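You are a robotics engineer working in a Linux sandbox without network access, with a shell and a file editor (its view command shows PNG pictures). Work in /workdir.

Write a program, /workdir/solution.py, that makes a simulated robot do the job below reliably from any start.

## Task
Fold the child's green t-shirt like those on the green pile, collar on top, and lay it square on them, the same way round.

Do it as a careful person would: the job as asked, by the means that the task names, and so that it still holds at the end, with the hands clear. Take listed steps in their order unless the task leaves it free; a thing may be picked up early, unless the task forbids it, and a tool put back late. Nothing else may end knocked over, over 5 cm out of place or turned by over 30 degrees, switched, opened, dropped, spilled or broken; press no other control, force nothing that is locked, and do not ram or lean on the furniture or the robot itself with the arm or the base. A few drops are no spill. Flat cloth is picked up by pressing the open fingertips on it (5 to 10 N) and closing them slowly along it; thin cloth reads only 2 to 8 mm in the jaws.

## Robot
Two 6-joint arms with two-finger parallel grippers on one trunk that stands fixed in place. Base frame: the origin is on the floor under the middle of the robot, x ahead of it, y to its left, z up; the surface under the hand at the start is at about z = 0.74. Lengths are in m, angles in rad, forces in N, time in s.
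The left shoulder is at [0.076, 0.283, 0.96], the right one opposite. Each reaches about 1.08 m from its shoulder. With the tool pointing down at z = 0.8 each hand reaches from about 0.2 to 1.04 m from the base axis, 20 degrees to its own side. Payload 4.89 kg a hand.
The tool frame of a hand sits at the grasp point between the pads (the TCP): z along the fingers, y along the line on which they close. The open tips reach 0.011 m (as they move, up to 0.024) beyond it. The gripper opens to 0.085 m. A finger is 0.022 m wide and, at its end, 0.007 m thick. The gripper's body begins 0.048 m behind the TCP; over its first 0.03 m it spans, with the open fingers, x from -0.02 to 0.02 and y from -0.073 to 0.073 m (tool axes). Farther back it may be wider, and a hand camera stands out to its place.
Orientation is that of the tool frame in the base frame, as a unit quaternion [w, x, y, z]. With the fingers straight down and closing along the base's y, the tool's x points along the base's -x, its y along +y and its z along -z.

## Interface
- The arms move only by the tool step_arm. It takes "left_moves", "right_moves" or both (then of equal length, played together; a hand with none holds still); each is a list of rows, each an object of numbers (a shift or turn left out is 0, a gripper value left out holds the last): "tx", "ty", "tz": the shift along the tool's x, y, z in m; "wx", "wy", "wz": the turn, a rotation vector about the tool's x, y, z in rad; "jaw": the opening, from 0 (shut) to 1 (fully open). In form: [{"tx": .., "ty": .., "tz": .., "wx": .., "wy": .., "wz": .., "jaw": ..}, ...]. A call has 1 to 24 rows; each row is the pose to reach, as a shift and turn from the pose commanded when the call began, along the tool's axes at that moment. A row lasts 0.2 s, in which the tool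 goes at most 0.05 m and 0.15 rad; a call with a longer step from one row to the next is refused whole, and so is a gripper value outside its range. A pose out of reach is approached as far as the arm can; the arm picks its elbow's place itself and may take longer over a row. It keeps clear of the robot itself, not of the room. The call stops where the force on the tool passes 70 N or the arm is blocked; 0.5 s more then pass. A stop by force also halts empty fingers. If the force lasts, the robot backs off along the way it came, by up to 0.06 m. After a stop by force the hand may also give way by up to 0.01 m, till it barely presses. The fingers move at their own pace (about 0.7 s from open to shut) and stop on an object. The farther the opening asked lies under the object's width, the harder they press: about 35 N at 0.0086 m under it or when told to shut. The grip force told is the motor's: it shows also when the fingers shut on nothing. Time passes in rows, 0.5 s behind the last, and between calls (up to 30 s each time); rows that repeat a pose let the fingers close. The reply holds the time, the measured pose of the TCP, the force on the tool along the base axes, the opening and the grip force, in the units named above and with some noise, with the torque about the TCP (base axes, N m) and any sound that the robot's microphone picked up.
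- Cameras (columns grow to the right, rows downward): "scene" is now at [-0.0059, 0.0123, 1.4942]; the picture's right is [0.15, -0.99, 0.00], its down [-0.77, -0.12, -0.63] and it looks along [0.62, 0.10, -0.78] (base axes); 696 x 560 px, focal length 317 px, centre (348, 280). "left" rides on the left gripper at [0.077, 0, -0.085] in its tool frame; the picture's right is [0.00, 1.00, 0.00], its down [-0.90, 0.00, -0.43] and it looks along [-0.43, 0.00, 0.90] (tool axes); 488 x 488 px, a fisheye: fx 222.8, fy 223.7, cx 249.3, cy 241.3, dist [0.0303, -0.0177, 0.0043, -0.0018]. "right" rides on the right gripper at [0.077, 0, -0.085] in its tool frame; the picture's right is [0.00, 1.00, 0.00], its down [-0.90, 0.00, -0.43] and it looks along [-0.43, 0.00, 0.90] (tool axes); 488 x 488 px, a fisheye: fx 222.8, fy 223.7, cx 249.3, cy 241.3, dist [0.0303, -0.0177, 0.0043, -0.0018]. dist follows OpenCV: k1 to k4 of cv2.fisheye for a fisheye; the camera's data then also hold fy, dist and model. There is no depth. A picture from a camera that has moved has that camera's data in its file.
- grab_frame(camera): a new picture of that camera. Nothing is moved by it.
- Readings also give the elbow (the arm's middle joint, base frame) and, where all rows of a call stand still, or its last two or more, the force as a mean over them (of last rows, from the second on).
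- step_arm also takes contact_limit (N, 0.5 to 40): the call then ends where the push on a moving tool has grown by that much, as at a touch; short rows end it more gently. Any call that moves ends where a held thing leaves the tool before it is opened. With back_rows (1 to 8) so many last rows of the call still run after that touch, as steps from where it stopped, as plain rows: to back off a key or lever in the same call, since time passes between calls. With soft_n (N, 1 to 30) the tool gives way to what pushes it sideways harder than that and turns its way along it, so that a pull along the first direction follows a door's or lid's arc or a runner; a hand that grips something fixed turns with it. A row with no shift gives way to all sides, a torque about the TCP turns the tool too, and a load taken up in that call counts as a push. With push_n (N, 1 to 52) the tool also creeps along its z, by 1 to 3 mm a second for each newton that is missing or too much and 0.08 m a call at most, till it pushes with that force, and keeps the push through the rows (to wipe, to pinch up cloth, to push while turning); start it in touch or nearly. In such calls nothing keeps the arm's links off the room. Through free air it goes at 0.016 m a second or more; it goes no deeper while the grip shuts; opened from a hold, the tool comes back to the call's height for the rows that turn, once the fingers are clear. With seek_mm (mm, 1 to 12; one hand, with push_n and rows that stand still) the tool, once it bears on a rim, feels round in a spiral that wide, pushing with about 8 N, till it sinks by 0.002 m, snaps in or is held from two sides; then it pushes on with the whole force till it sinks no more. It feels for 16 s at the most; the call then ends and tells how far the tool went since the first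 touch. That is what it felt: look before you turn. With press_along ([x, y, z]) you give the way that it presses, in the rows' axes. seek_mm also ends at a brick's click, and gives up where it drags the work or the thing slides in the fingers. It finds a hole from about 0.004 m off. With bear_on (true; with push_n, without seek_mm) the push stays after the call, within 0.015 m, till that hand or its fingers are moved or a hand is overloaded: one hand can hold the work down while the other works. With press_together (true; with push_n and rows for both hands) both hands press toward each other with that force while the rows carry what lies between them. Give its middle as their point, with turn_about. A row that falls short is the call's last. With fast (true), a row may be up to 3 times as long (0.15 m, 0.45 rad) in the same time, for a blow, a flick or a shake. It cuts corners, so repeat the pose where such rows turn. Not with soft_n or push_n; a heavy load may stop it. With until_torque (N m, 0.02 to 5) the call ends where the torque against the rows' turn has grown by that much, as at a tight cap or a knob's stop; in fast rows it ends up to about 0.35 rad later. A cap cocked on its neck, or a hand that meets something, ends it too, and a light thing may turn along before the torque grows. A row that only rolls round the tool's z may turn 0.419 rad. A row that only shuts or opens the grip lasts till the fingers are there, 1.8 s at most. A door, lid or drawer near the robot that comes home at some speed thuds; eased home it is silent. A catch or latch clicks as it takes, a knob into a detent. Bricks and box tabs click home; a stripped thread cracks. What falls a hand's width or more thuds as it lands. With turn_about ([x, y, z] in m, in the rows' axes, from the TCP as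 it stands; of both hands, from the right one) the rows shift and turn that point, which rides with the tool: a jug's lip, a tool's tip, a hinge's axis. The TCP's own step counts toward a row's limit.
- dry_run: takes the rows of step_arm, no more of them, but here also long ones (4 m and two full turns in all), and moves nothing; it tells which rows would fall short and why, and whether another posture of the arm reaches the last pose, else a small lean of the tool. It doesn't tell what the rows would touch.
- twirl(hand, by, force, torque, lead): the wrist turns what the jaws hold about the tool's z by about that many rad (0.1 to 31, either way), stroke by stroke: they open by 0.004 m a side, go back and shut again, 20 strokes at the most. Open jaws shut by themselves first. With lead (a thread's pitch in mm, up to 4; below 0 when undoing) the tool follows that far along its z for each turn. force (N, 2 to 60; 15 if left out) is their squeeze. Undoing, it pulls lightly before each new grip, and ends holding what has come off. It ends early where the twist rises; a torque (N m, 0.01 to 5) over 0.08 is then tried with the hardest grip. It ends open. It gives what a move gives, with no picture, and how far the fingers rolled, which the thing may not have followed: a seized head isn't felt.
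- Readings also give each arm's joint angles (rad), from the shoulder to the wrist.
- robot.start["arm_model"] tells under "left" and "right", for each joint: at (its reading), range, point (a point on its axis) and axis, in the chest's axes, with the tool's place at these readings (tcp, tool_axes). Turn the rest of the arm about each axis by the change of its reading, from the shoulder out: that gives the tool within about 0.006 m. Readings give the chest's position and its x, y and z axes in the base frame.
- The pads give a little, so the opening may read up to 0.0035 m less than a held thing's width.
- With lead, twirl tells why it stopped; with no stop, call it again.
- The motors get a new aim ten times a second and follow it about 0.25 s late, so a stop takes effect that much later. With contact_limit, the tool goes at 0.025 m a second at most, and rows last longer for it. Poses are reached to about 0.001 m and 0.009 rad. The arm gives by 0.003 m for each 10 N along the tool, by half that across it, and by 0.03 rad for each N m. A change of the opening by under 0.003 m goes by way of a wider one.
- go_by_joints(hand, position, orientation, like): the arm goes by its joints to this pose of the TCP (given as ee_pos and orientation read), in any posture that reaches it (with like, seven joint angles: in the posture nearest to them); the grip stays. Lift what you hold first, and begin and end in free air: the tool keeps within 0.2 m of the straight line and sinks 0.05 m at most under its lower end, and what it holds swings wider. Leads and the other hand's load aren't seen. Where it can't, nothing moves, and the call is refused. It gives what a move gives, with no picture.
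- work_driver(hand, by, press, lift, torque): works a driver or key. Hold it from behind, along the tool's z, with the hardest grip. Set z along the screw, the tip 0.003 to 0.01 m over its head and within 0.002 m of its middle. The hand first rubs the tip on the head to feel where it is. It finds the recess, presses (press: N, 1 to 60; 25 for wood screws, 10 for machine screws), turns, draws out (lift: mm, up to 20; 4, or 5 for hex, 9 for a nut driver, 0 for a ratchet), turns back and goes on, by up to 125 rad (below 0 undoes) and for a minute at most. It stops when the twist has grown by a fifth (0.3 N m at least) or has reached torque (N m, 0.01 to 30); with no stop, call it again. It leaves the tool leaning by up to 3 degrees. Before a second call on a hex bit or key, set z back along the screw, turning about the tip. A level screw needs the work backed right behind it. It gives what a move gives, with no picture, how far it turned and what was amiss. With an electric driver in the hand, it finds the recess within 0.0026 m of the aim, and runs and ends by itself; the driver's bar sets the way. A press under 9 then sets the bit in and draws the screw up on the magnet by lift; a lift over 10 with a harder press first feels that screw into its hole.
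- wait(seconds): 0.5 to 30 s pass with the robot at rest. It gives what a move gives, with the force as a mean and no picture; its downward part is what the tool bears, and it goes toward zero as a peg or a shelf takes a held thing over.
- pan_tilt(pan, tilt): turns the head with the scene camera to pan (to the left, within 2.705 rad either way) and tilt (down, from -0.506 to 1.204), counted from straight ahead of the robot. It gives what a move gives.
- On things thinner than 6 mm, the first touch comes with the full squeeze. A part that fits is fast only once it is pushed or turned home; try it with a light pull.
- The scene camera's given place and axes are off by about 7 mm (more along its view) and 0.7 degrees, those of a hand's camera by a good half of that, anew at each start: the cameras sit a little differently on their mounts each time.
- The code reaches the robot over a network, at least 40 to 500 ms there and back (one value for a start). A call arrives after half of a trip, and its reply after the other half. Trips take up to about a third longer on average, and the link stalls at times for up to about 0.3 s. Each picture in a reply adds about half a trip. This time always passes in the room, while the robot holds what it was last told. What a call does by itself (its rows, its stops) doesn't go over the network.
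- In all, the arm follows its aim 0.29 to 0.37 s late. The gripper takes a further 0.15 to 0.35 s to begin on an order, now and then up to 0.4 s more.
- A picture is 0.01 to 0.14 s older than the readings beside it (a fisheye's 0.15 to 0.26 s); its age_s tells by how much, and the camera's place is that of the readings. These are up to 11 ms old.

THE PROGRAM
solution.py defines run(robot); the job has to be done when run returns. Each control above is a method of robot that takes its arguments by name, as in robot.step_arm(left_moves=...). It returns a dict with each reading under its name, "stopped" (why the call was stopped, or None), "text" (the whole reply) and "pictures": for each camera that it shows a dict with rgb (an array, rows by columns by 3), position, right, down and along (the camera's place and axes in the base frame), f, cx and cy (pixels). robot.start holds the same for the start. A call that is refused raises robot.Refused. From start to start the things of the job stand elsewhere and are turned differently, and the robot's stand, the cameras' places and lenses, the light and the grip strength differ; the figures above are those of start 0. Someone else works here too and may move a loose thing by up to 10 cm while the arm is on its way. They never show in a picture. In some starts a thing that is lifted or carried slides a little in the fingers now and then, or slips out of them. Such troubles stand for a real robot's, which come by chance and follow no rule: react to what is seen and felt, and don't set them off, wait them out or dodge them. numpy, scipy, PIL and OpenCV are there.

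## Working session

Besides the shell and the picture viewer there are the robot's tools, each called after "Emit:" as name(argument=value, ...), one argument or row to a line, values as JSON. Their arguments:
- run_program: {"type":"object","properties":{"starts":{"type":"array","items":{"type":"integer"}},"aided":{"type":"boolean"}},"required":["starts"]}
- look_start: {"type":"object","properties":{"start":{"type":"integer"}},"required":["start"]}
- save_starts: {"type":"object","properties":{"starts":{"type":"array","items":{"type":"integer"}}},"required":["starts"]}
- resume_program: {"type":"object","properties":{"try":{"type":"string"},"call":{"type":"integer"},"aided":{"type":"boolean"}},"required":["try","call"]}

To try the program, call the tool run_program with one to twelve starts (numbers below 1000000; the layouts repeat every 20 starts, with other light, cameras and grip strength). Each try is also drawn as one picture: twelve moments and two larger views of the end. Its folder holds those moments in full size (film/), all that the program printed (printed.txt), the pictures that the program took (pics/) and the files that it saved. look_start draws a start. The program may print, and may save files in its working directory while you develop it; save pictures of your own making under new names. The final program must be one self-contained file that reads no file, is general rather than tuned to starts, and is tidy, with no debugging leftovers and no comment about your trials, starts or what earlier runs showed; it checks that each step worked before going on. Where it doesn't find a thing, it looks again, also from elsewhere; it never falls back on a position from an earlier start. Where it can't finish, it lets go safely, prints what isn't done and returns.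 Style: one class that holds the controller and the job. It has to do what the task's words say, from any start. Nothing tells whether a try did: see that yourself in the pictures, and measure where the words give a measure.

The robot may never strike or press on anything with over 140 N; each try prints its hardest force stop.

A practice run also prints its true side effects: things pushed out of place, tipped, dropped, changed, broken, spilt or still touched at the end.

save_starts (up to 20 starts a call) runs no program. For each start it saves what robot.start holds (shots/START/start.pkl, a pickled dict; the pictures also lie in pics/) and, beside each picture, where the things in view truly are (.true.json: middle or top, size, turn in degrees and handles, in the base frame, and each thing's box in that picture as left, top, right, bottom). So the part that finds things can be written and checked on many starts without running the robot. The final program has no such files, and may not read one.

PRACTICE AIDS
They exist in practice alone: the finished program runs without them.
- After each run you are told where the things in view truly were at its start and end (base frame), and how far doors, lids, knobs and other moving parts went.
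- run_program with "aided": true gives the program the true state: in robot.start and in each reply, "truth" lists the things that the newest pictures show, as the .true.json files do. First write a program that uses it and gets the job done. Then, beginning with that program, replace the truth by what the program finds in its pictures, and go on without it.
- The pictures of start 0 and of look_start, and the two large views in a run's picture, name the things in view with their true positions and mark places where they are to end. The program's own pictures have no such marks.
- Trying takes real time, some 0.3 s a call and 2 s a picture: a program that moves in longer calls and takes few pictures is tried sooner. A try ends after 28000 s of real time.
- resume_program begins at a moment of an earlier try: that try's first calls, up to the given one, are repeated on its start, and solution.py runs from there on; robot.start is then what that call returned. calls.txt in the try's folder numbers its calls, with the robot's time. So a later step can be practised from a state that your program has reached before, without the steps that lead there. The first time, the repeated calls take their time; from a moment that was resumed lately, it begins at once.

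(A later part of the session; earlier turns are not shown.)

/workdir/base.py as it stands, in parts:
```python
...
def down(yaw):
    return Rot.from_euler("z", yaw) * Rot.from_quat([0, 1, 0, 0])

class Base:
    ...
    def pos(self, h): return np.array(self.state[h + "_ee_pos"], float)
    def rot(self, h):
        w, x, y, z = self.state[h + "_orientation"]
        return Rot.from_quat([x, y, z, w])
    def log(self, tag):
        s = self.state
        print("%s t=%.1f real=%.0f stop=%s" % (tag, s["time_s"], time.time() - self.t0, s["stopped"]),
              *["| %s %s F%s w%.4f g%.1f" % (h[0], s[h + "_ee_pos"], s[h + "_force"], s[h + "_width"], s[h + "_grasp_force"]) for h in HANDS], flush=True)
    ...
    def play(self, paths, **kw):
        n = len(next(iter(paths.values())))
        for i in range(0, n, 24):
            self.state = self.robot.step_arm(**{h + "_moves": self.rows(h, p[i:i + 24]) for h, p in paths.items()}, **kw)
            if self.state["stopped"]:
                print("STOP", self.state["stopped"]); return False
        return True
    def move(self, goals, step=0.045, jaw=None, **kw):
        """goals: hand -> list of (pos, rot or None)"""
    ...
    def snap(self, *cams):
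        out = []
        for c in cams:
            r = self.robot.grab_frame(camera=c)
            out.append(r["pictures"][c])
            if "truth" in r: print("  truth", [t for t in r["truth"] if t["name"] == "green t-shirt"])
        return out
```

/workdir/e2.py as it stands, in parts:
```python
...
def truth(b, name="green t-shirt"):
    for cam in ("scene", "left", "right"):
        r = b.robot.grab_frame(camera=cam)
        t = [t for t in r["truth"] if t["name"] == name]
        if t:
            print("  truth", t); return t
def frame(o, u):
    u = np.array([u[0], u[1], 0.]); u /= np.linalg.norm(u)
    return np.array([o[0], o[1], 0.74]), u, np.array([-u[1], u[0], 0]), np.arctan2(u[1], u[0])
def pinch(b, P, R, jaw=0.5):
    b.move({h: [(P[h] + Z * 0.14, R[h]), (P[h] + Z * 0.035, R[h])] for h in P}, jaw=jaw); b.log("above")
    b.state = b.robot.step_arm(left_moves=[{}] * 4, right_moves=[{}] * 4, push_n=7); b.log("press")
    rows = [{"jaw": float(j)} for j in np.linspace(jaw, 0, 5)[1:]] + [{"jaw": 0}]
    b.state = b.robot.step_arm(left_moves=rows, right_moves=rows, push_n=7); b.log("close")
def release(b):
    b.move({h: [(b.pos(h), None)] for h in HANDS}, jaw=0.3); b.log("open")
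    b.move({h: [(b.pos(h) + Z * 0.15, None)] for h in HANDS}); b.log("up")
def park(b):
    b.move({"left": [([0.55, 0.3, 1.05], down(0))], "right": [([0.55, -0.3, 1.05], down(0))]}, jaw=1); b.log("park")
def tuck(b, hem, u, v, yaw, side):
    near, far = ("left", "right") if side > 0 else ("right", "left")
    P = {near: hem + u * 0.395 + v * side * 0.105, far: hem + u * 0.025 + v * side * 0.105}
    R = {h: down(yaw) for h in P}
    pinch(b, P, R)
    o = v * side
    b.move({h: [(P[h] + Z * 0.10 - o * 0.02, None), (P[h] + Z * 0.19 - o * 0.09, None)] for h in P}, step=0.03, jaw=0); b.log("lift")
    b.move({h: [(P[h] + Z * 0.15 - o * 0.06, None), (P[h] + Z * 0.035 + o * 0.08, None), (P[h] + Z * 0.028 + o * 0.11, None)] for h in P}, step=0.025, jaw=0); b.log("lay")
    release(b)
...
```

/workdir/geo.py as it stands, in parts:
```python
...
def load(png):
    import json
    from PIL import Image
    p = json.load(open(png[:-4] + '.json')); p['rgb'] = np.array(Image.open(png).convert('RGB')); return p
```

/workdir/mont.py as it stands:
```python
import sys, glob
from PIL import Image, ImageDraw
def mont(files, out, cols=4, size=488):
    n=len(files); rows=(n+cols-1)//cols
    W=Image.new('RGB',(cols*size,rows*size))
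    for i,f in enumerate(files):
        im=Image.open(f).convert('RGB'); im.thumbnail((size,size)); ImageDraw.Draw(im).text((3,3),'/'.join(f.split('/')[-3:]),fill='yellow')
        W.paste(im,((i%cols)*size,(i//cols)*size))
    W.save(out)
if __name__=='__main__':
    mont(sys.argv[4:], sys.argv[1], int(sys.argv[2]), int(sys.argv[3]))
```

```bash
cd /workdir; python3 - <<'EOF'
s=open('base.py').read()
s=s.replace('''            if self.state["stopped"]:''','''            ex = [l for l in self.state["text"].split("\\n") if not l.startswith(("left_", "right_", "chest", "head", "time_s", "left joints", "right joints"))]
            if ex: print("EXTRA", ex)
            if self.state["stopped"]:''')
open('base.py','w').write(s)
e=open('e2.py').read()
open('lib2.py','w').write(e[:e.index('def tuck')]+'''
def ori(h, yaw, pitch, splay=0):
    s = 1 if h == "left" else -1
    return Rot.from_euler("z", yaw) * Rot.from_euler("y", np.radians(pitch)) * Rot.from_euler("x", -s * np.radians(splay)) * down(-s * np.pi / 2)
def tuck(b, hem, u, v, yaw, side, near, far, w=0.105):
    P = {near: hem + u * 0.395 + v * side * w, far: hem + u * 0.025 + v * side * w}
    R = {h: down(yaw) for h in P}
    pinch(b, P, R)
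    o = v * side
    b.move({h: [(P[h] + Z * 0.10 - o * 0.02, None), (P[h] + Z * 0.19 - o * 0.09, None)] for h in P}, step=0.03, jaw=0); b.log("lift")
    b.move({h: [(P[h] + Z * 0.15 - o * 0.06, None), (P[h] + Z * 0.04 + o * 0.08, None), (P[h] + Z * 0.032 + o * 0.11, None)] for h in P}, step=0.025, jaw=0); b.log("lay")
    release(b)
''')
EOF
cat > e5.py <<'EOF'
def run(robot):
    b = Base(robot)
    b.state = robot.wait(seconds=0.5)
    hem, u, v, yaw = frame([0.390, 0.176], [np.cos(0.161), np.sin(0.161)])
    tuck(b, hem, u, v, yaw, -1, "left", "right"); park(b)
    s = truth(b)[0]; b.snap("left", "right")
    c = np.array(s["own_corners"]); hem, u, v, yaw = frame((c[0] + c[1]) / 2, np.array(s["neck"]) - (c[0] + c[1]) / 2)
    print("hem", hem, np.degrees(yaw))
    P = {"left": hem + u * 0.225 + v * 0.065, "right": hem + u * 0.225 - v * 0.065}
    pinch(b, P, {h: ori(h, yaw, 0) for h in P}); b.snap("left", "right")
    b.move({h: [(P[h] + Z * 0.30, None)] for h in P}, step=0.03, jaw=0); b.log("lift"); b.snap("scene", "left", "right")
    pc, u, v, yaw = frame([0.5, -0.35], [1, 0.0175]); 
    Q = {"left": pc + v * 0.065, "right": pc - v * 0.065}
    b.move({h: [(Q[h] + Z * 0.29 + u * 0.13, ori(h, yaw, -25))] for h in P}, step=0.03, jaw=0); b.log("carry"); b.snap("scene")
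    b.move({h: [(Q[h] + Z * 0.255 + u * 0.125, ori(h, yaw, -25)), (Q[h] + Z * 0.095 - u * 0.07, ori(h, yaw, 0)), (Q[h] + Z * 0.08 - u * 0.10, ori(h, yaw, 0))] for h in P}, step=0.02, jaw=0); b.log("lay")
    b.snap("scene", "left", "right")
    release(b)
    b.move({"left": [([0.5, 0.0, 0.95], ori("left", 0, 0, 40))], "right": [(pc + Z * 0.25 + u * 0.1, down(0))]}, jaw=1); b.log("park")
    b.snap("scene", "left", "right")
EOF
cat base.py lib2.py e5.py > solution.py
```

```text
(no output)
```

Emit:
resume_program(
  try="004_start0",
  call=9,
  aided=true,
)

```text
start 0: the program ran to its end; ended at 87 s after 33 calls; force stops 0; side effects: none; picture: runs/007_start0/film.png
truly, at the start (base frame, m): green t-shirt middle [0.639, 0.088, 0.742], its own corners (two of the hem, then the upper outer ends) [[0.382, 0.212, 0.742], [0.44, -0.116, 0.742], [0.795, -0.141, 0.743], [0.708, 0.356, 0.743]], the middle of its top edge [0.839, 0.123, 0.742], 100% lying open; folded green t-shirt middle [0.5, -0.35, 0.771], turned -89.0 degrees; folded green t-shirt middle [0.51, -0.346, 0.75], turned -91.0 degrees; short divider middle [0.62, 0.648, 0.761], turned 0.0 degrees; divider holder middle [0.62, 0.67, 0.747], turned 0.0 degrees; long divider middle [0.62, 0.695, 0.761], turned 0.0 degrees
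truly, at the end (base frame, m): green t-shirt middle [0.491, -0.358, 0.782], its own corners (two of the hem, then the upper outer ends) [[0.601, -0.25, 0.766], [0.578, -0.504, 0.749], [0.598, -0.415, 0.788], [0.497, -0.227, 0.746]], the middle of its top edge [0.594, -0.361, 0.789], 39% lying open; folded green t-shirt middle [0.5, -0.35, 0.771], turned -89.0 degrees; folded green t-shirt middle [0.51, -0.346, 0.75], turned -91.0 degrees
51], [0.397, -0.454, 0.796], [0.583, -0.508, 0.758], [0.603, -0.241, 0.773]], 'top_z': 0.812, 'own_corners': [[0.601, -0.251, 0.767], [0.578, -0.504, 0.749], [0.598, -0.415, 0.788], [0.497, -0.227, 0.746]], 'lies_open': 0.38, 'neck': [0.594, -0.361, 0.789]}]
  truth [{'name': 'green t-shirt', 'centre': [0.491, -0.358, 0.782], 'corners': [[0.414, -0.21, 0.751], [0.397, -0.454, 0.796], [0.583, -0.507, 0.758], [0.603, -0.241, 0.773]], 'top_z': 0.812, 'own_corners': [[0.601, -0.251, 0.767], [0.578, -0.504, 0.749], [0.598, -0.415, 0.788], [0.497, -0.227, 0.746]], 'lies_open': 0.38, 'neck': [0.594, -0.361, 0.789]}]
  truth [{'name': 'green t-shirt', 'centre': [0.491, -0.358, 0.782], 'corners': [[0.414, -0.211, 0.751], [0.397, -0.454, 0.796], [0.583, -0.507, 0.758], [0.603, -0.241, 0.773]], 'top_z': 0.812, 'own_corners': [[0.601, -0.251, 0.767], [0.578, -0.504, 0.749], [0.597, -0.415, 0.788], [0.497, -0.227, 0.746]], 'lies_open': 0.38, 'neck': [0.594, -0.361, 0.789]}]
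open t=81.2 real=299 stop=None | l [0.3993, -0.2852, 0.8207] F[0.0, 0.1, -0.2] w0.0251 g0.0 | r [0.4002, -0.4156, 0.8202] F[0.1, 0.3, 0.0] w0.0261 g0.0
up t=82.8 real=305 stop=None | l [0.3996, -0.2862, 0.9718] F[0.4, 0.0, -0.4] w0.0251 g0.1 | r [0.4, -0.416, 0.9695] F[-0.6, 0.2, -0.1] w0.0261 g0.2
park t=86.1 real=308 stop=None | l [0.5017, 0.0005, 0.9476] F[-0.1, -0.7, -0.4] w0.0851 g0.1 | r [0.6001, -0.348, 0.989] F[-0.3, -0.1, 0.0] w0.0851 g0.0
  truth [{'name': 'green t-shirt', 'centre': [0.491, -0.358, 0.782], 'corners': [[0.408, -0.215, 0.753], [0.396, -0.456, 0.791], [0.583, -0.507, 0.758], [0.603, -0.241, 0.773]], 'top_z': 0.81, 'own_corners': [[0.601, -0.25, 0.766], [0.578, -0.504, 0.749], [0.598, -0.415, 0.788], [0.497, -0.227, 0.746]], 'lies_open': 0.39, 'neck': [0.594, -0.361, 0.789]}]
  truth [{'name': 'green t-shirt', 'centre': [0.491, -0.358, 0.782], 'corners': [[0.408, -0.215, 0.753], [0.396, -0.456, 0.791], [0.583, -0.507, 0.758], [0.603, -0.241, 0.773]], 'top_z': 0.81, 'own_corners': [[0.601, -0.25, 0.766], [0.578, -0.504, 0.749], [0.598, -0.415, 0.788], [0.497, -0.227, 0.746]], 'lies_open': 0.39, 'neck': [0.594, -0.361, 0.789]}]
  truth [{'name': 'green t-shirt', 'centre': [0.491, -0.358, 0.782], 'corners': [[0.408, -0.215, 0.753], [0.396, -0.456, 0.791], [0.583, -0.507, 0.758], [0.603, -0.241, 0.773]], 'top_z': 0.81, 'own_corners': [[0.601, -0.25, 0.766], [0.578, -0.504, 0.749], [0.598, -0.415, 0.788], [0.497, -0.227, 0.746]], 'lies_open': 0.39, 'neck': [0.594, -0.361, 0.789]}]
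```

```bash
cd /workdir; R=runs/007_start0; sed -e "s/'corners'.*'top_z'/top/" $R/printed.txt | cut -c1-260 | uniq; cat $R/calls.txt | tr '\n' ';'; python3 mont.py pics/m.png 5 400 $(ls $R/pics/*.png | tail -n 15)
```

```text
above t=33.0 real=4 stop=None | l [0.7964, 0.1337, 0.7764] F[0.7, -0.2, -0.4] w0.0427 g0.0 | r [0.4283, 0.0764, 0.7751] F[-0.4, 0.6, 0.3] w0.0425 g0.0
press t=34.6 real=9 stop=None | l [0.7961, 0.1343, 0.7647] F[0.0, 0.7, 1.4] w0.0427 g0.2 | r [0.4285, 0.076, 0.7653] F[-0.5, 0.3, 0.9] w0.0425 g0.3
close t=38.0 real=35 stop=None | l [0.7966, 0.1338, 0.7663] F[-0.9, 0.6, 7.4] w0.0042 g22.1 | r [0.4291, 0.0769, 0.7664] F[-0.5, 1.8, 5.2] w0.0029 g35.2
lift t=40.2 real=51 stop=None | l [0.7822, 0.2244, 0.9265] F[0.1, -1.1, 0.4] w0.0042 g22.6 | r [0.4164, 0.1649, 0.9261] F[-0.5, 0.9, -0.1] w0.0029 g35.3
lay t=43.5 real=72 stop=None | l [0.815, 0.0271, 0.7717] F[0.0, 0.3, 1.5] w0.0042 g23.2 | r [0.4515, -0.0331, 0.7728] F[-0.3, 0.0, 2.2] w0.0029 g35.0
open t=44.9 real=81 stop=None | l [0.8151, 0.0275, 0.7711] F[0.7, -0.5, 0.7] w0.0260 g0.0 | r [0.4514, -0.033, 0.7717] F[0.4, -0.3, 0.9] w0.0254 g0.1
up t=46.5 real=87 stop=None | l [0.8147, 0.0263, 0.9212] F[0.4, -0.2, 0.4] w0.0260 g0.0 | r [0.4497, -0.032, 0.9223] F[0.1, 0.3, -0.1] w0.0254 g0.1
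park t=50.0 real=92 stop=None | l [0.5517, 0.3021, 1.0544] F[0.3, 0.6, -0.7] w0.0853 g0.1 | r [0.5506, -0.3012, 1.0503] F[-0.1, 0.1, 0.3] w0.0849 g0.1
  truth [{'name': 'green t-shirt', 'centre': [0.638, 0.107, 0.745], top: 0.761, 'own_corners': [[0.386, 0.204, 0.749], [0.428, -0.005, 0.742], [0.759, 0.138, 0.741], [0.739, 0.196, 0.741]], 'lies_open': 0.75, 'neck': [0.837, 0.121, 0.742]}]
hem [0.407  0.0995 0.74  ] 2.8624052261117487
above t=54.8 real=112 stop=None | l [0.6255, 0.1732, 0.7736] F[0.2, -0.2, 0.2] w0.0425 g0.0 | r [0.6345, 0.049, 0.7764] F[0.4, 0.4, 0.3] w0.0433 g0.1
press t=56.4 real=121 stop=None | l [0.6262, 0.1732, 0.7645] F[-0.8, -0.3, 3.1] w0.0425 g0.6 | r [0.6346, 0.0488, 0.7652] F[-0.7, -0.2, 1.3] w0.0433 g0.1
close t=64.7 real=174 stop=None | l [0.6266, 0.1727, 0.7663] F[-1.7, -0.2, 7.0] w0.0038 g22.9 | r [0.6346, 0.049, 0.7668] F[2.2, -0.5, 6.0] w0.0045 g9.5
  truth [{'name': 'green t-shirt', 'centre': [0.635, 0.107, 0.745], top: 0.765, 'own_corners': [[0.405, 0.208, 0.75], [0.441, -0.003, 0.742], [0.745, 0.136, 0.741], [0.728, 0.194, 0.741]], 'lies_open': 0.68, 'neck': [0.821, 0.118, 0.742]}]
lift t=68.1 real=201 stop=None | l [0.6297, 0.1764, 1.0368] F[-0.4, -1.6, 0.0] w0.0038 g23.0 | r [0.6343, 0.0448, 1.0362] F[0.1, 2.4, -0.7] w0.0040 g9.0
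  truth [{'name': 'green t-shirt', 'centre': [0.632, 0.103, 0.915], top: 1.028, 'own_corners': [[0.608, 0.198, 0.791], [0.612, -0.034, 0.805], [0.631, 0.053, 0.812], [0.596, 0.234, 0.871]], 'lies_open': 0.14, 'neck': [0.635, 0.097, 0.816]}]
  truth [{'name': 'green t-shirt', 'centre': [0.633, 0.103, 0.915], top: 1.028, 'own_corners': [[0.607, 0.197, 0.791], [0.617, -0.036, 0.805], [0.632, 0.053, 0.812], [0.594, 0.231, 0.871]], 'lies_open': 0.13, 'neck': [0.637, 0.097, 0.816]}]
  truth [{'name': 'green t-shirt', 'centre': [0.631, 0.103, 0.915], top: 1.028, 'own_corners': [[0.604, 0.197, 0.792], [0.606, -0.033, 0.805], [0.629, 0.053, 0.812], [0.594, 0.232, 0.871]], 'lies_open': 0.14, 'neck': [0.634, 0.097, 0.816]}]
carry t=73.0 real=235 stop=None | l [0.6265, -0.2835, 1.0305] F[0.4, -0.6, 0.0] w0.0030 g22.0 | r [0.6308, -0.4132, 1.0298] F[-0.2, 1.8, -1.2] w0.0040 g8.4
  truth [{'name': 'green t-shirt', 'centre': [0.64, -0.355, 0.909], top: 1.023, 'own_corners': [[0.629, -0.257, 0.785], [0.595, -0.47, 0.795], [0.641, -0.412, 0.805], [0.608, -0.23, 0.863]], 'lies_open': 0.14, 'neck': [0.643, -0.362, 0.812]}]
lay t=77.6 real=265 stop=None | l [0.3992, -0.286, 0.8207] F[0.1, -0.1, 0.4] w0.0030 g23.2 | r [0.4001, -0.4156, 0.8201] F[0.1, 1.4, 0.2] w0.0040 g8.0
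  truth [{'name': 'green t-shirt', 'centre': [0.491, -0.358, 0.782], top: 0.812, 'own_corners': [[0.601, -0.251, 0.767], [0.578, -0.504, 0.749], [0.598, -0.415, 0.788], [0.497, -0.227, 0.746]], 'lies_open': 0.38, 'neck': [0.594, -0.361, 0.789]}]
  truth [{'name': 'green t-shirt', 'centre': [0.491, -0.358, 0.782], top: 0.812, 'own_corners': [[0.601, -0.251, 0.767], [0.578, -0.504, 0.749], [0.597, -0.415, 0.788], [0.497, -0.227, 0.746]], 'lies_open': 0.38, 'neck': [0.594, -0.361, 0.789]}]
open t=81.2 real=299 stop=None | l [0.3993, -0.2852, 0.8207] F[0.0, 0.1, -0.2] w0.0251 g0.0 | r [0.4002, -0.4156, 0.8202] F[0.1, 0.3, 0.0] w0.0261 g0.0
up t=82.8 real=305 stop=None | l [0.3996, -0.2862, 0.9718] F[0.4, 0.0, -0.4] w0.0251 g0.1 | r [0.4, -0.416, 0.9695] F[-0.6, 0.2, -0.1] w0.0261 g0.2
park t=86.1 real=308 stop=None | l [0.5017, 0.0005, 0.9476] F[-0.1, -0.7, -0.4] w0.0851 g0.1 | r [0.6001, -0.348, 0.989] F[-0.3, -0.1, 0.0] w0.0851 g0.0
  truth [{'name': 'green t-shirt', 'centre': [0.491, -0.358, 0.782], top: 0.81, 'own_corners': [[0.601, -0.25, 0.766], [0.578, -0.504, 0.749], [0.598, -0.415, 0.788], [0.497, -0.227, 0.746]], 'lies_open': 0.39, 'neck': [0.594, -0.361, 0.789]}]
1 3.0 s step_arm;2 4.6 s step_arm;3 12.7 s step_arm;4 15.8 s step_arm;5 19.0 s step_arm;6 22.4 s step_arm;7 24.1 s step_arm;8 28.0 s step_arm;9 28.2 s grab_frame;10 29.5 s wait;11 33.0 s step_arm;12 34.6 s step_arm;13 38.0 s step_arm;14 40.2 s step_arm;15 43.5 s step_arm;16 44.9 s step_arm;17 46.5 s step_arm;18 50.0 s step_arm;19 50.3 s grab_frame;20 50.5 s grab_frame;21 50.9 s grab_frame;22 54.8 s step_arm;23 56.4 s step_arm;24 64.7 s step_arm;25 64.9 s grab_frame;26 65.2 s grab_frame;27 68.1 s step_arm;28 68.3 s grab_frame;29 68.6 s grab_frame;30 68.9 s grab_frame;31 73.0 s step_arm;32 73.2 s grab_frame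;33 77.6 s step_arm;34 77.8 s grab_frame;35 78.1 s grab_frame;36 78.4 s grab_frame;37 81.2 s step_arm;38 82.8 s step_arm;39 86.1 s step_arm;40 86.3 s grab_frame;41 86.6 s grab_frame;42 86.9 s grab_frame;
```

View /workdir/pics/m.png

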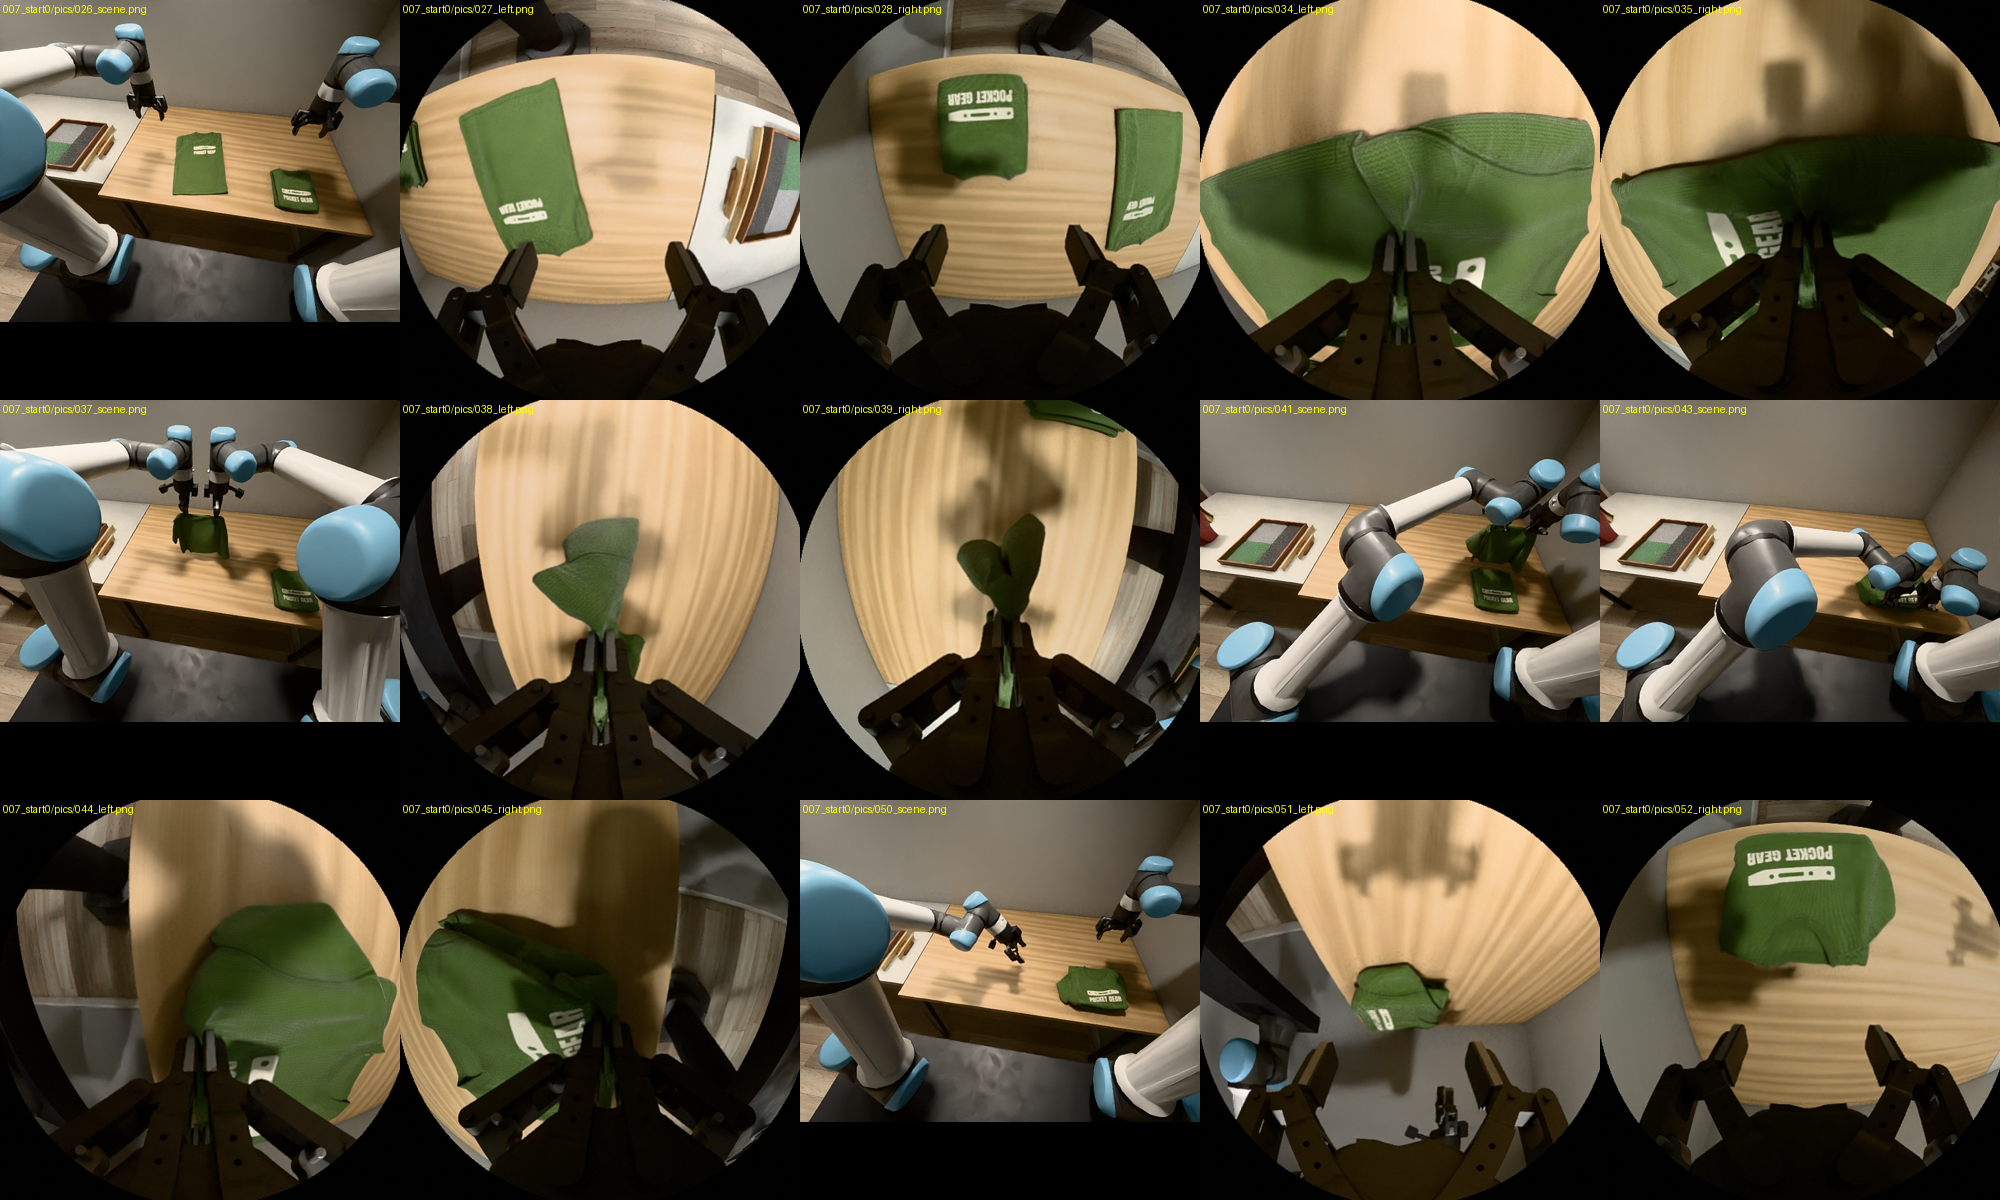

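```bash
cd /workdir; cat > tv.py <<'EOF'
import sys, geo, cv2, numpy as np
from PIL import Image
# usage: out z x0 x1 y0 y1 res files...
out=sys.argv[1]; z,x0,x1,y0,y1,res=map(float,sys.argv[2:8]); ims=[]
for f in sys.argv[8:]:
    im=geo.top(geo.load(f),z,x0,x1,y0,y1,res).copy()
    for x in np.arange(np.ceil(x0*20)/20,x1,0.05):
        r=int(round((x1-x)/res)); cv2.line(im,(0,r),(12,r),(0,0,255),1); cv2.putText(im,'%.2f'%x,(13,r+4),0,0.35,(0,0,255))
        for y in np.arange(np.ceil(y0*20)/20,y1,0.05):
            cv2.circle(im,(int(round((y1-y)/res)),r),1,(255,0,0),-1)
    for y in np.arange(np.ceil(y0*20)/20,y1,0.05):
        c=int(round((y1-y)/res)); cv2.putText(im,'%.2f'%y,(c-12,12),0,0.35,(0,0,255))
    cv2.putText(im,f.split('/')[1]+' '+f.split('/')[-1],(40,im.shape[0]-6),0,0.4,(255,255,0))
    ims.append(im)
n=max(1,min(len(ims),1900//ims[0].shape[1]))
while len(ims)%n: ims.append(np.zeros_like(ims[0]))
Image.fromarray(np.vstack([np.hstack(ims[i:i+n]) for i in range(0,len(ims),n)])).save(out)
EOF
python3 tv.py pics/m.png 0.745 0.33 0.9 -0.08 0.4 0.0008 runs/004_start0/pics/025_left.png runs/007_start0/pics/027_left.png runs/007_start0/pics/026_scene.png
```

```text
(no output)
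```

View /workdir/pics/m.png

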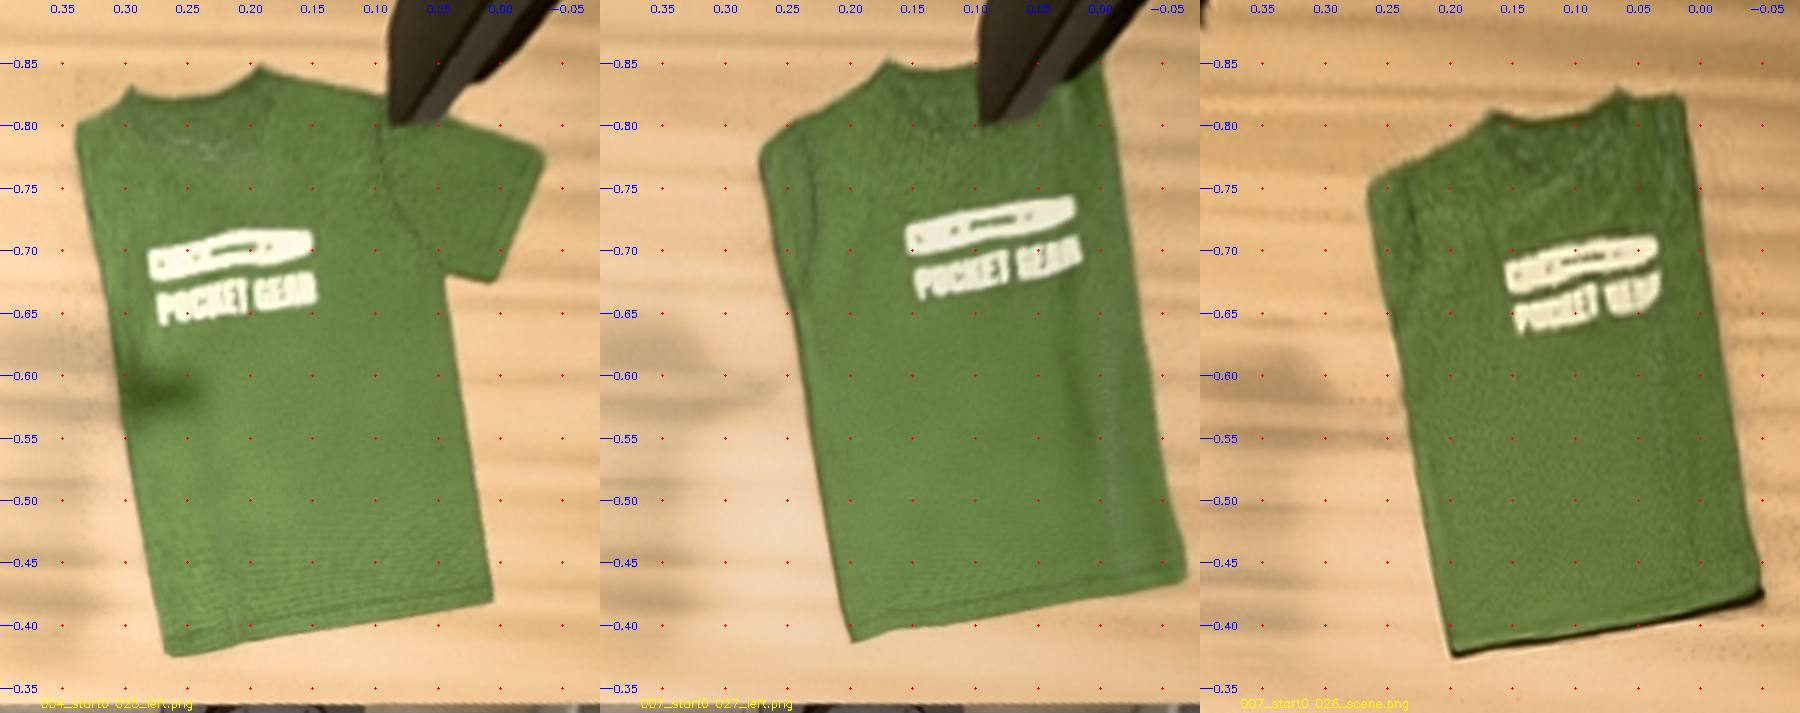

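```bash
cd /workdir; cat > lib3.py <<'EOF'
TIP = 0.024
def pinch2(b, P, R, jaw=0.5, shift=np.zeros(3), force=7):
    b.move({h: [(P[h] + Z * 0.12, R[h]), (P[h] + Z * 0.03, R[h])] for h in P}, jaw=jaw); b.log("above")
    b.state = b.robot.step_arm(**{h + "_moves": [{}] * 5 for h in P}, push_n=force); b.log("press")
    n = 7
    sh = shift if isinstance(shift, dict) else {h: shift for h in P}
    b.play({h: [(b.pos(h) + sh[h] * min(i / n, 1), b.rot(h), max(0, jaw * (1 - i / n))) for i in range(1, n + 2)] for h in P}, push_n=force); b.log("close")
def tuck2(b, hem, u, v, yaw, side, near, far, w=0.1025):
    P = {near: hem + u * 0.395 + v * side * w, far: hem + u * 0.025 + v * side * w}
    o = v * side
    pinch2(b, P, {h: down(yaw) for h in P}, shift=-o * 0.02)
    path = [(-0.045, 0.04), (-0.09, 0.10), (-0.17, 0.15), (-0.165, 0.13), (-0.075, 0.038), (-0.02, 0.009)]
    b.move({h: [(P[h] + o * a + Z * (TIP + z), down(yaw)) for a, z in path] for h in P}, step=0.025, jaw=0); b.log("lay")
    release(b)
EOF
cat > e6.py <<'EOF'
def run(robot):
    b = Base(robot)
    s = [t for t in robot.start["truth"] if t["name"] == "green t-shirt"][0]
    c = np.array(s["own_corners"]); hem = (c[0] + c[1]) / 2
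    hem, u, v, yaw = frame(hem, np.array(s["neck"]) - hem)
    def show():
        s = truth(b)[0]
        print("   local", [[round(float((np.array(p) - hem) @ a), 3) for a in (u, v, Z)] for p in s["own_corners"] + [s["neck"]] + s["corners"]])
    tuck2(b, hem, u, v, yaw, 1, "left", "right"); show()
    tuck2(b, hem, u, v, yaw, -1, "left", "right"); park(b); show(); b.snap("left")
    P = {"left": hem + u * 0.225 + v * 0.072, "right": hem + u * 0.225 - v * 0.072}
    pinch2(b, P, {h: ori(h, yaw, 0) for h in P}); b.snap("left", "right")
    b.move({h: [(P[h] + Z * 0.30, None)] for h in P}, step=0.03, jaw=0); b.log("lift"); show(); b.snap("left", "right")
    pc, u, v, yaw = frame([0.5, -0.35], [1, 0.0175]); hem = pc
    Q = {"left": pc + v * 0.072, "right": pc - v * 0.072}
    b.move({h: [(Q[h] + Z * 0.29 + u * 0.13, ori(h, yaw, -25))] for h in P}, step=0.03, jaw=0); b.log("carry"); show()
    b.move({h: [(Q[h] + Z * 0.255 + u * 0.125, ori(h, yaw, -25)), (Q[h] + Z * 0.095 - u * 0.07, ori(h, yaw, 0)), (Q[h] + Z * 0.08 - u * 0.10, ori(h, yaw, 0))] for h in P}, step=0.02, jaw=0); b.log("lay")
    release(b)
    b.move({"left": [([0.5, -0.1, 0.88], ori("left", 0, 0, 60))], "right": [(pc + Z * 0.25 + u * 0.1, down(0))]}, jaw=1); b.log("park")
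    show(); b.snap("left", "right")
EOF
cat base.py lib2.py lib3.py e6.py > solution.py
```

```text
(no output)
```

Emit:
run_program(
  starts=[0],
  aided=true,
)

```text
start 0: the program ran to its end; ended at 71 s after 34 calls; force stops 0; side effects: none; picture: runs/008_start0/film.png
truly, at the start (base frame, m): green t-shirt middle [0.639, 0.088, 0.742], its own corners (two of the hem, then the upper outer ends) [[0.382, 0.212, 0.742], [0.44, -0.116, 0.742], [0.795, -0.141, 0.743], [0.708, 0.356, 0.743]], the middle of its top edge [0.839, 0.123, 0.742], 100% lying open; folded green t-shirt middle [0.5, -0.35, 0.771], turned -89.0 degrees; folded green t-shirt middle [0.51, -0.346, 0.75], turned -91.0 degrees; short divider middle [0.62, 0.648, 0.761], turned 0.0 degrees; divider holder middle [0.62, 0.67, 0.747], turned 0.0 degrees; long divider middle [0.62, 0.695, 0.761], turned 0.0 degrees
truly, at the end (base frame, m): green t-shirt middle [0.482, -0.35, 0.79], its own corners (two of the hem, then the upper outer ends) [[0.594, -0.277, 0.797], [0.601, -0.458, 0.777], [0.521, -0.341, 0.794], [0.523, -0.353, 0.786]], the middle of its top edge [0.583, -0.347, 0.788], 32% lying open; folded green t-shirt middle [0.5, -0.35, 0.771], turned -89.0 degrees; folded green t-shirt middle [0.51, -0.346, 0.75], turned -91.0 degrees
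.1, -0.9, -0.7] w0.0076 g8.4
  truth [{'name': 'green t-shirt', 'centre': [0.644, -0.348, 0.921], 'corners': [[0.604, -0.255, 0.802], [0.608, -0.454, 0.806], [0.692, -0.451, 0.853], [0.677, -0.243, 0.843]], 'top_z': 1.026, 'own_corners': [[0.636, -0.287, 0.795], [0.639, -0.442, 0.795], [0.643, -0.341, 0.884], [0.632, -0.351, 0.877]], 'lies_open': 0.11, 'neck': [0.672, -0.349, 0.825]}]
   local [[0.137, 0.061, 0.055], [0.137, -0.094, 0.055], [0.143, 0.006, 0.144], [0.132, -0.003, 0.137], [0.172, -0.002, 0.085], [0.106, 0.093, 0.062], [0.106, -0.106, 0.066], [0.19, -0.104, 0.113], [0.179, 0.104, 0.103]]
lay t=63.2 real=351 stop=None | l [0.4, -0.2792, 0.8214] F[0.4, 0.6, 1.1] w0.0076 g10.1 | r [0.4017, -0.4259, 0.8193] F[2.1, 0.4, 2.3] w0.0076 g8.6
open t=64.9 real=361 stop=None | l [0.4002, -0.2794, 0.8204] F[0.2, -0.5, 0.0] w0.0256 g0.1 | r [0.4009, -0.4259, 0.8191] F[-0.3, -0.8, 0.2] w0.0256 g0.1
up t=66.6 real=369 stop=None | l [0.399, -0.2796, 0.9719] F[-0.2, 0.1, 0.4] w0.0256 g0.1 | r [0.401, -0.4241, 0.9695] F[0.4, -0.5, 0.0] w0.0256 g0.1
park t=69.8 real=371 stop=None | l [0.5002, -0.0998, 0.8792] F[-0.1, 0.1, 0.6] w0.0852 g0.1 | r [0.6007, -0.3486, 0.9879] F[-0.1, -0.2, 0.9] w0.0853 g0.0
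  truth [{'name': 'green t-shirt', 'centre': [0.482, -0.35, 0.79], 'corners': [[0.382, -0.259, 0.798], [0.388, -0.45, 0.804], [0.597, -0.466, 0.77], [0.592, -0.245, 0.771]], 'top_z': 0.811, 'own_corners': [[0.594, -0.277, 0.797], [0.601, -0.458, 0.777], [0.521, -0.341, 0.794], [0.523, -0.353, 0.786]], 'lies_open': 0.32, 'neck': [0.583, -0.347, 0.788]}]
   local [[0.095, 0.071, 0.057], [0.099, -0.11, 0.037], [0.021, 0.009, 0.054], [0.023, -0.003, 0.046], [0.083, 0.002, 0.048], [-0.116, 0.093, 0.058], [-0.114, -0.098, 0.064], [0.095, -0.118, 0.03], [0.094, 0.103, 0.031]]
  truth [{'name': 'green t-shirt', 'centre': [0.482, -0.35, 0.79], 'corners': [[0.382, -0.259, 0.798], [0.388, -0.45, 0.804], [0.597, -0.466, 0.77], [0.592, -0.245, 0.771]], 'top_z': 0.811, 'own_corners': [[0.594, -0.277, 0.797], [0.601, -0.458, 0.777], [0.521, -0.341, 0.794], [0.523, -0.353, 0.786]], 'lies_open': 0.32, 'neck': [0.583, -0.347, 0.788]}]
  truth [{'name': 'green t-shirt', 'centre': [0.482, -0.35, 0.79], 'corners': [[0.382, -0.259, 0.798], [0.388, -0.45, 0.804], [0.597, -0.466, 0.77], [0.592, -0.245, 0.771]], 'top_z': 0.811, 'own_corners': [[0.594, -0.277, 0.797], [0.601, -0.458, 0.777], [0.521, -0.341, 0.794], [0.523, -0.353, 0.786]], 'lies_open': 0.32, 'neck': [0.583, -0.347, 0.788]}]
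```

```bash
cd /workdir; R=$(ls -d runs/* | tail -1); grep -v "  truth" $R/printed.txt | cut -c1-260 | uniq; cat $R/calls.txt | tr '\n' ';'; python3 mont.py pics/m.png 5 400 $(ls $R/pics/*.png | tail -n +4)
```

```text
above t=3.0 real=3 stop=None | l [0.7827, 0.2167, 0.7693] F[0.0, 0.2, 0.7] w0.0433 g0.2 | r [0.4181, 0.152, 0.7687] F[0.6, -0.6, -0.2] w0.0423 g0.0
press t=4.8 real=11 stop=None | l [0.7829, 0.2167, 0.764] F[-2.0, 0.0, 8.4] w0.0437 g0.9 | r [0.4185, 0.1516, 0.7642] F[-0.8, 1.0, 6.7] w0.0423 g0.7
close t=7.3 real=26 stop=None | l [0.7866, 0.1987, 0.7665] F[-0.5, 3.0, 7.5] w0.0036 g34.6 | r [0.4221, 0.1328, 0.7663] F[0.5, 1.0, 6.1] w0.0034 g29.8
lay t=11.9 real=56 stop=None | l [0.7857, 0.1961, 0.7697] F[0.9, -2.1, 1.8] w0.0036 g34.5 | r [0.4208, 0.1323, 0.7701] F[1.6, -0.9, 2.2] w0.0034 g31.1
open t=13.3 real=64 stop=None | l [0.7855, 0.1963, 0.7684] F[0.7, 0.3, 1.1] w0.0254 g0.1 | r [0.4207, 0.1324, 0.7693] F[0.1, 0.8, 0.9] w0.0255 g0.0
up t=15.0 real=73 stop=None | l [0.7849, 0.1984, 0.9199] F[0.0, 0.5, -1.0] w0.0254 g0.1 | r [0.4199, 0.1313, 0.9186] F[0.1, 0.5, 0.1] w0.0255 g0.1
   local [[0.001, 0.039, 0.002], [0.0, -0.16, 0.002], [0.346, -0.249, 0.002], [0.343, -0.029, 0.001], [0.433, 0.0, 0.004], [0.003, 0.091, 0.012], [0.0, -0.16, 0.002], [0.346, -0.249, 0.002], [0.414, 0.097, 0.009]]
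above t=17.8 real=79 stop=None | l [0.8191, 0.0121, 0.7678] F[0.0, 0.3, -0.4] w0.0426 g0.1 | r [0.4537, -0.0486, 0.7702] F[-0.2, 0.1, -0.2] w0.0424 g0.1
press t=19.6 real=86 stop=None | l [0.8191, 0.0124, 0.7642] F[-2.1, 0.5, 7.5] w0.0426 g0.8 | r [0.4537, -0.0483, 0.7644] F[-0.4, -0.7, 7.8] w0.0424 g1.6
close t=23.1 real=107 stop=None | l [0.816, 0.032, 0.7661] F[0.8, -0.5, 8.6] w0.0045 g11.1 | r [0.4514, -0.0288, 0.7664] F[0.9, -1.9, 6.6] w0.0055 g3.9
lay t=27.7 real=135 stop=None | l [0.8136, 0.0358, 0.7705] F[-0.7, 0.7, 1.3] w0.0045 g10.9 | r [0.45, -0.029, 0.7708] F[1.4, 1.9, 3.7] w0.0039 g34.8
open t=29.9 real=146 stop=None | l [0.8137, 0.0362, 0.7695] F[0.2, -0.2, 0.2] w0.0254 g0.0 | r [0.4503, -0.0288, 0.7709] F[-0.4, -1.7, -0.6] w0.0257 g0.1
up t=31.5 real=153 stop=None | l [0.8143, 0.0331, 0.9178] F[-0.2, 0.6, -0.1] w0.0254 g0.0 | r [0.4494, -0.0269, 0.9195] F[-0.1, -0.9, 0.1] w0.0261 g0.0
park t=34.1 real=155 stop=None | l [0.5486, 0.3039, 1.0503] F[0.7, -0.2, -0.3] w0.0851 g0.0 | r [0.5493, -0.3016, 1.0517] F[-0.5, 1.0, 0.9] w0.0850 g0.0
   local [[-0.0, 0.04, 0.002], [0.004, -0.047, 0.002], [0.352, 0.015, 0.008], [0.338, -0.033, 0.001], [0.43, 0.003, 0.011], [0.002, 0.095, 0.008], [0.007, -0.098, 0.013], [0.412, -0.093, 0.013], [0.414, 0.096, 0.01]]
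above t=38.6 real=167 stop=None | l [0.6215, 0.1553, 0.7718] F[-1.0, -0.1, -0.5] w0.0431 g0.0 | r [0.6457, 0.0168, 0.7689] F[0.0, -0.2, 0.2] w0.0423 g0.1
press t=40.4 real=177 stop=None | l [0.6215, 0.1554, 0.7659] F[-0.6, 0.4, 7.8] w0.0430 g0.3 | r [0.646, 0.0167, 0.7664] F[-1.2, 0.5, 6.0] w0.0431 g0.7
close t=50.5 real=253 stop=None | l [0.6215, 0.1553, 0.7685] F[-0.5, -2.5, 7.6] w0.0084 g11.8 | r [0.6458, 0.0171, 0.7686] F[0.1, 0.1, 6.9] w0.0081 g10.4
lift t=53.9 real=287 stop=None | l [0.6205, 0.1557, 1.0362] F[0.0, -0.5, 0.0] w0.0080 g10.6 | r [0.6451, 0.0149, 1.0374] F[0.0, -0.3, 0.0] w0.0076 g9.1
   local [[0.227, 0.068, 0.065], [0.222, -0.097, 0.062], [0.228, 0.005, 0.15], [0.215, -0.003, 0.143], [0.259, -0.005, 0.09], [0.196, 0.102, 0.073], [0.19, -0.105, 0.073], [0.268, -0.109, 0.116], [0.256, 0.102, 0.106]]
carry t=58.7 real=321 stop=None | l [0.627, -0.275, 1.0275] F[0.1, -0.2, -0.7] w0.0076 g9.5 | r [0.6318, -0.4181, 1.0301] F[0.1, -0.9, -0.7] w0.0076 g8.4
   local [[0.137, 0.061, 0.055], [0.137, -0.094, 0.055], [0.143, 0.006, 0.144], [0.132, -0.003, 0.137], [0.172, -0.002, 0.085], [0.106, 0.093, 0.062], [0.106, -0.106, 0.066], [0.19, -0.104, 0.113], [0.179, 0.104, 0.103]]
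lay t=63.2 real=351 stop=None | l [0.4, -0.2792, 0.8214] F[0.4, 0.6, 1.1] w0.0076 g10.1 | r [0.4017, -0.4259, 0.8193] F[2.1, 0.4, 2.3] w0.0076 g8.6
open t=64.9 real=361 stop=None | l [0.4002, -0.2794, 0.8204] F[0.2, -0.5, 0.0] w0.0256 g0.1 | r [0.4009, -0.4259, 0.8191] F[-0.3, -0.8, 0.2] w0.0256 g0.1
up t=66.6 real=369 stop=None | l [0.399, -0.2796, 0.9719] F[-0.2, 0.1, 0.4] w0.0256 g0.1 | r [0.401, -0.4241, 0.9695] F[0.4, -0.5, 0.0] w0.0256 g0.1
park t=69.8 real=371 stop=None | l [0.5002, -0.0998, 0.8792] F[-0.1, 0.1, 0.6] w0.0852 g0.1 | r [0.6007, -0.3486, 0.9879] F[-0.1, -0.2, 0.9] w0.0853 g0.0
   local [[0.095, 0.071, 0.057], [0.099, -0.11, 0.037], [0.021, 0.009, 0.054], [0.023, -0.003, 0.046], [0.083, 0.002, 0.048], [-0.116, 0.093, 0.058], [-0.114, -0.098, 0.064], [0.095, -0.118, 0.03], [0.094, 0.103, 0.031]]
1 3.0 s step_arm;2 4.8 s step_arm;3 7.3 s step_arm;4 11.9 s step_arm;5 13.3 s step_arm;6 15.0 s step_arm;7 15.2 s grab_frame;8 17.8 s step_arm;9 19.6 s step_arm;10 23.1 s step_arm;11 27.7 s step_arm;12 29.9 s step_arm;13 31.5 s step_arm;14 34.1 s step_arm;15 34.3 s grab_frame;16 34.6 s grab_frame;17 38.6 s step_arm;18 40.4 s step_arm;19 50.5 s step_arm;20 50.7 s grab_frame;21 51.0 s grab_frame;22 53.9 s step_arm;23 54.1 s grab_frame;24 54.4 s grab_frame;25 54.7 s grab_frame;26 58.7 s step_arm;27 58.9 s grab_frame;28 63.2 s step_arm;29 64.9 s step_arm;30 66.6 s step_arm;31 69.8 s step_arm;32 70.0 s grab_frame;33 70.4 s grab_frame;34 70.7 s grab_frame;
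```

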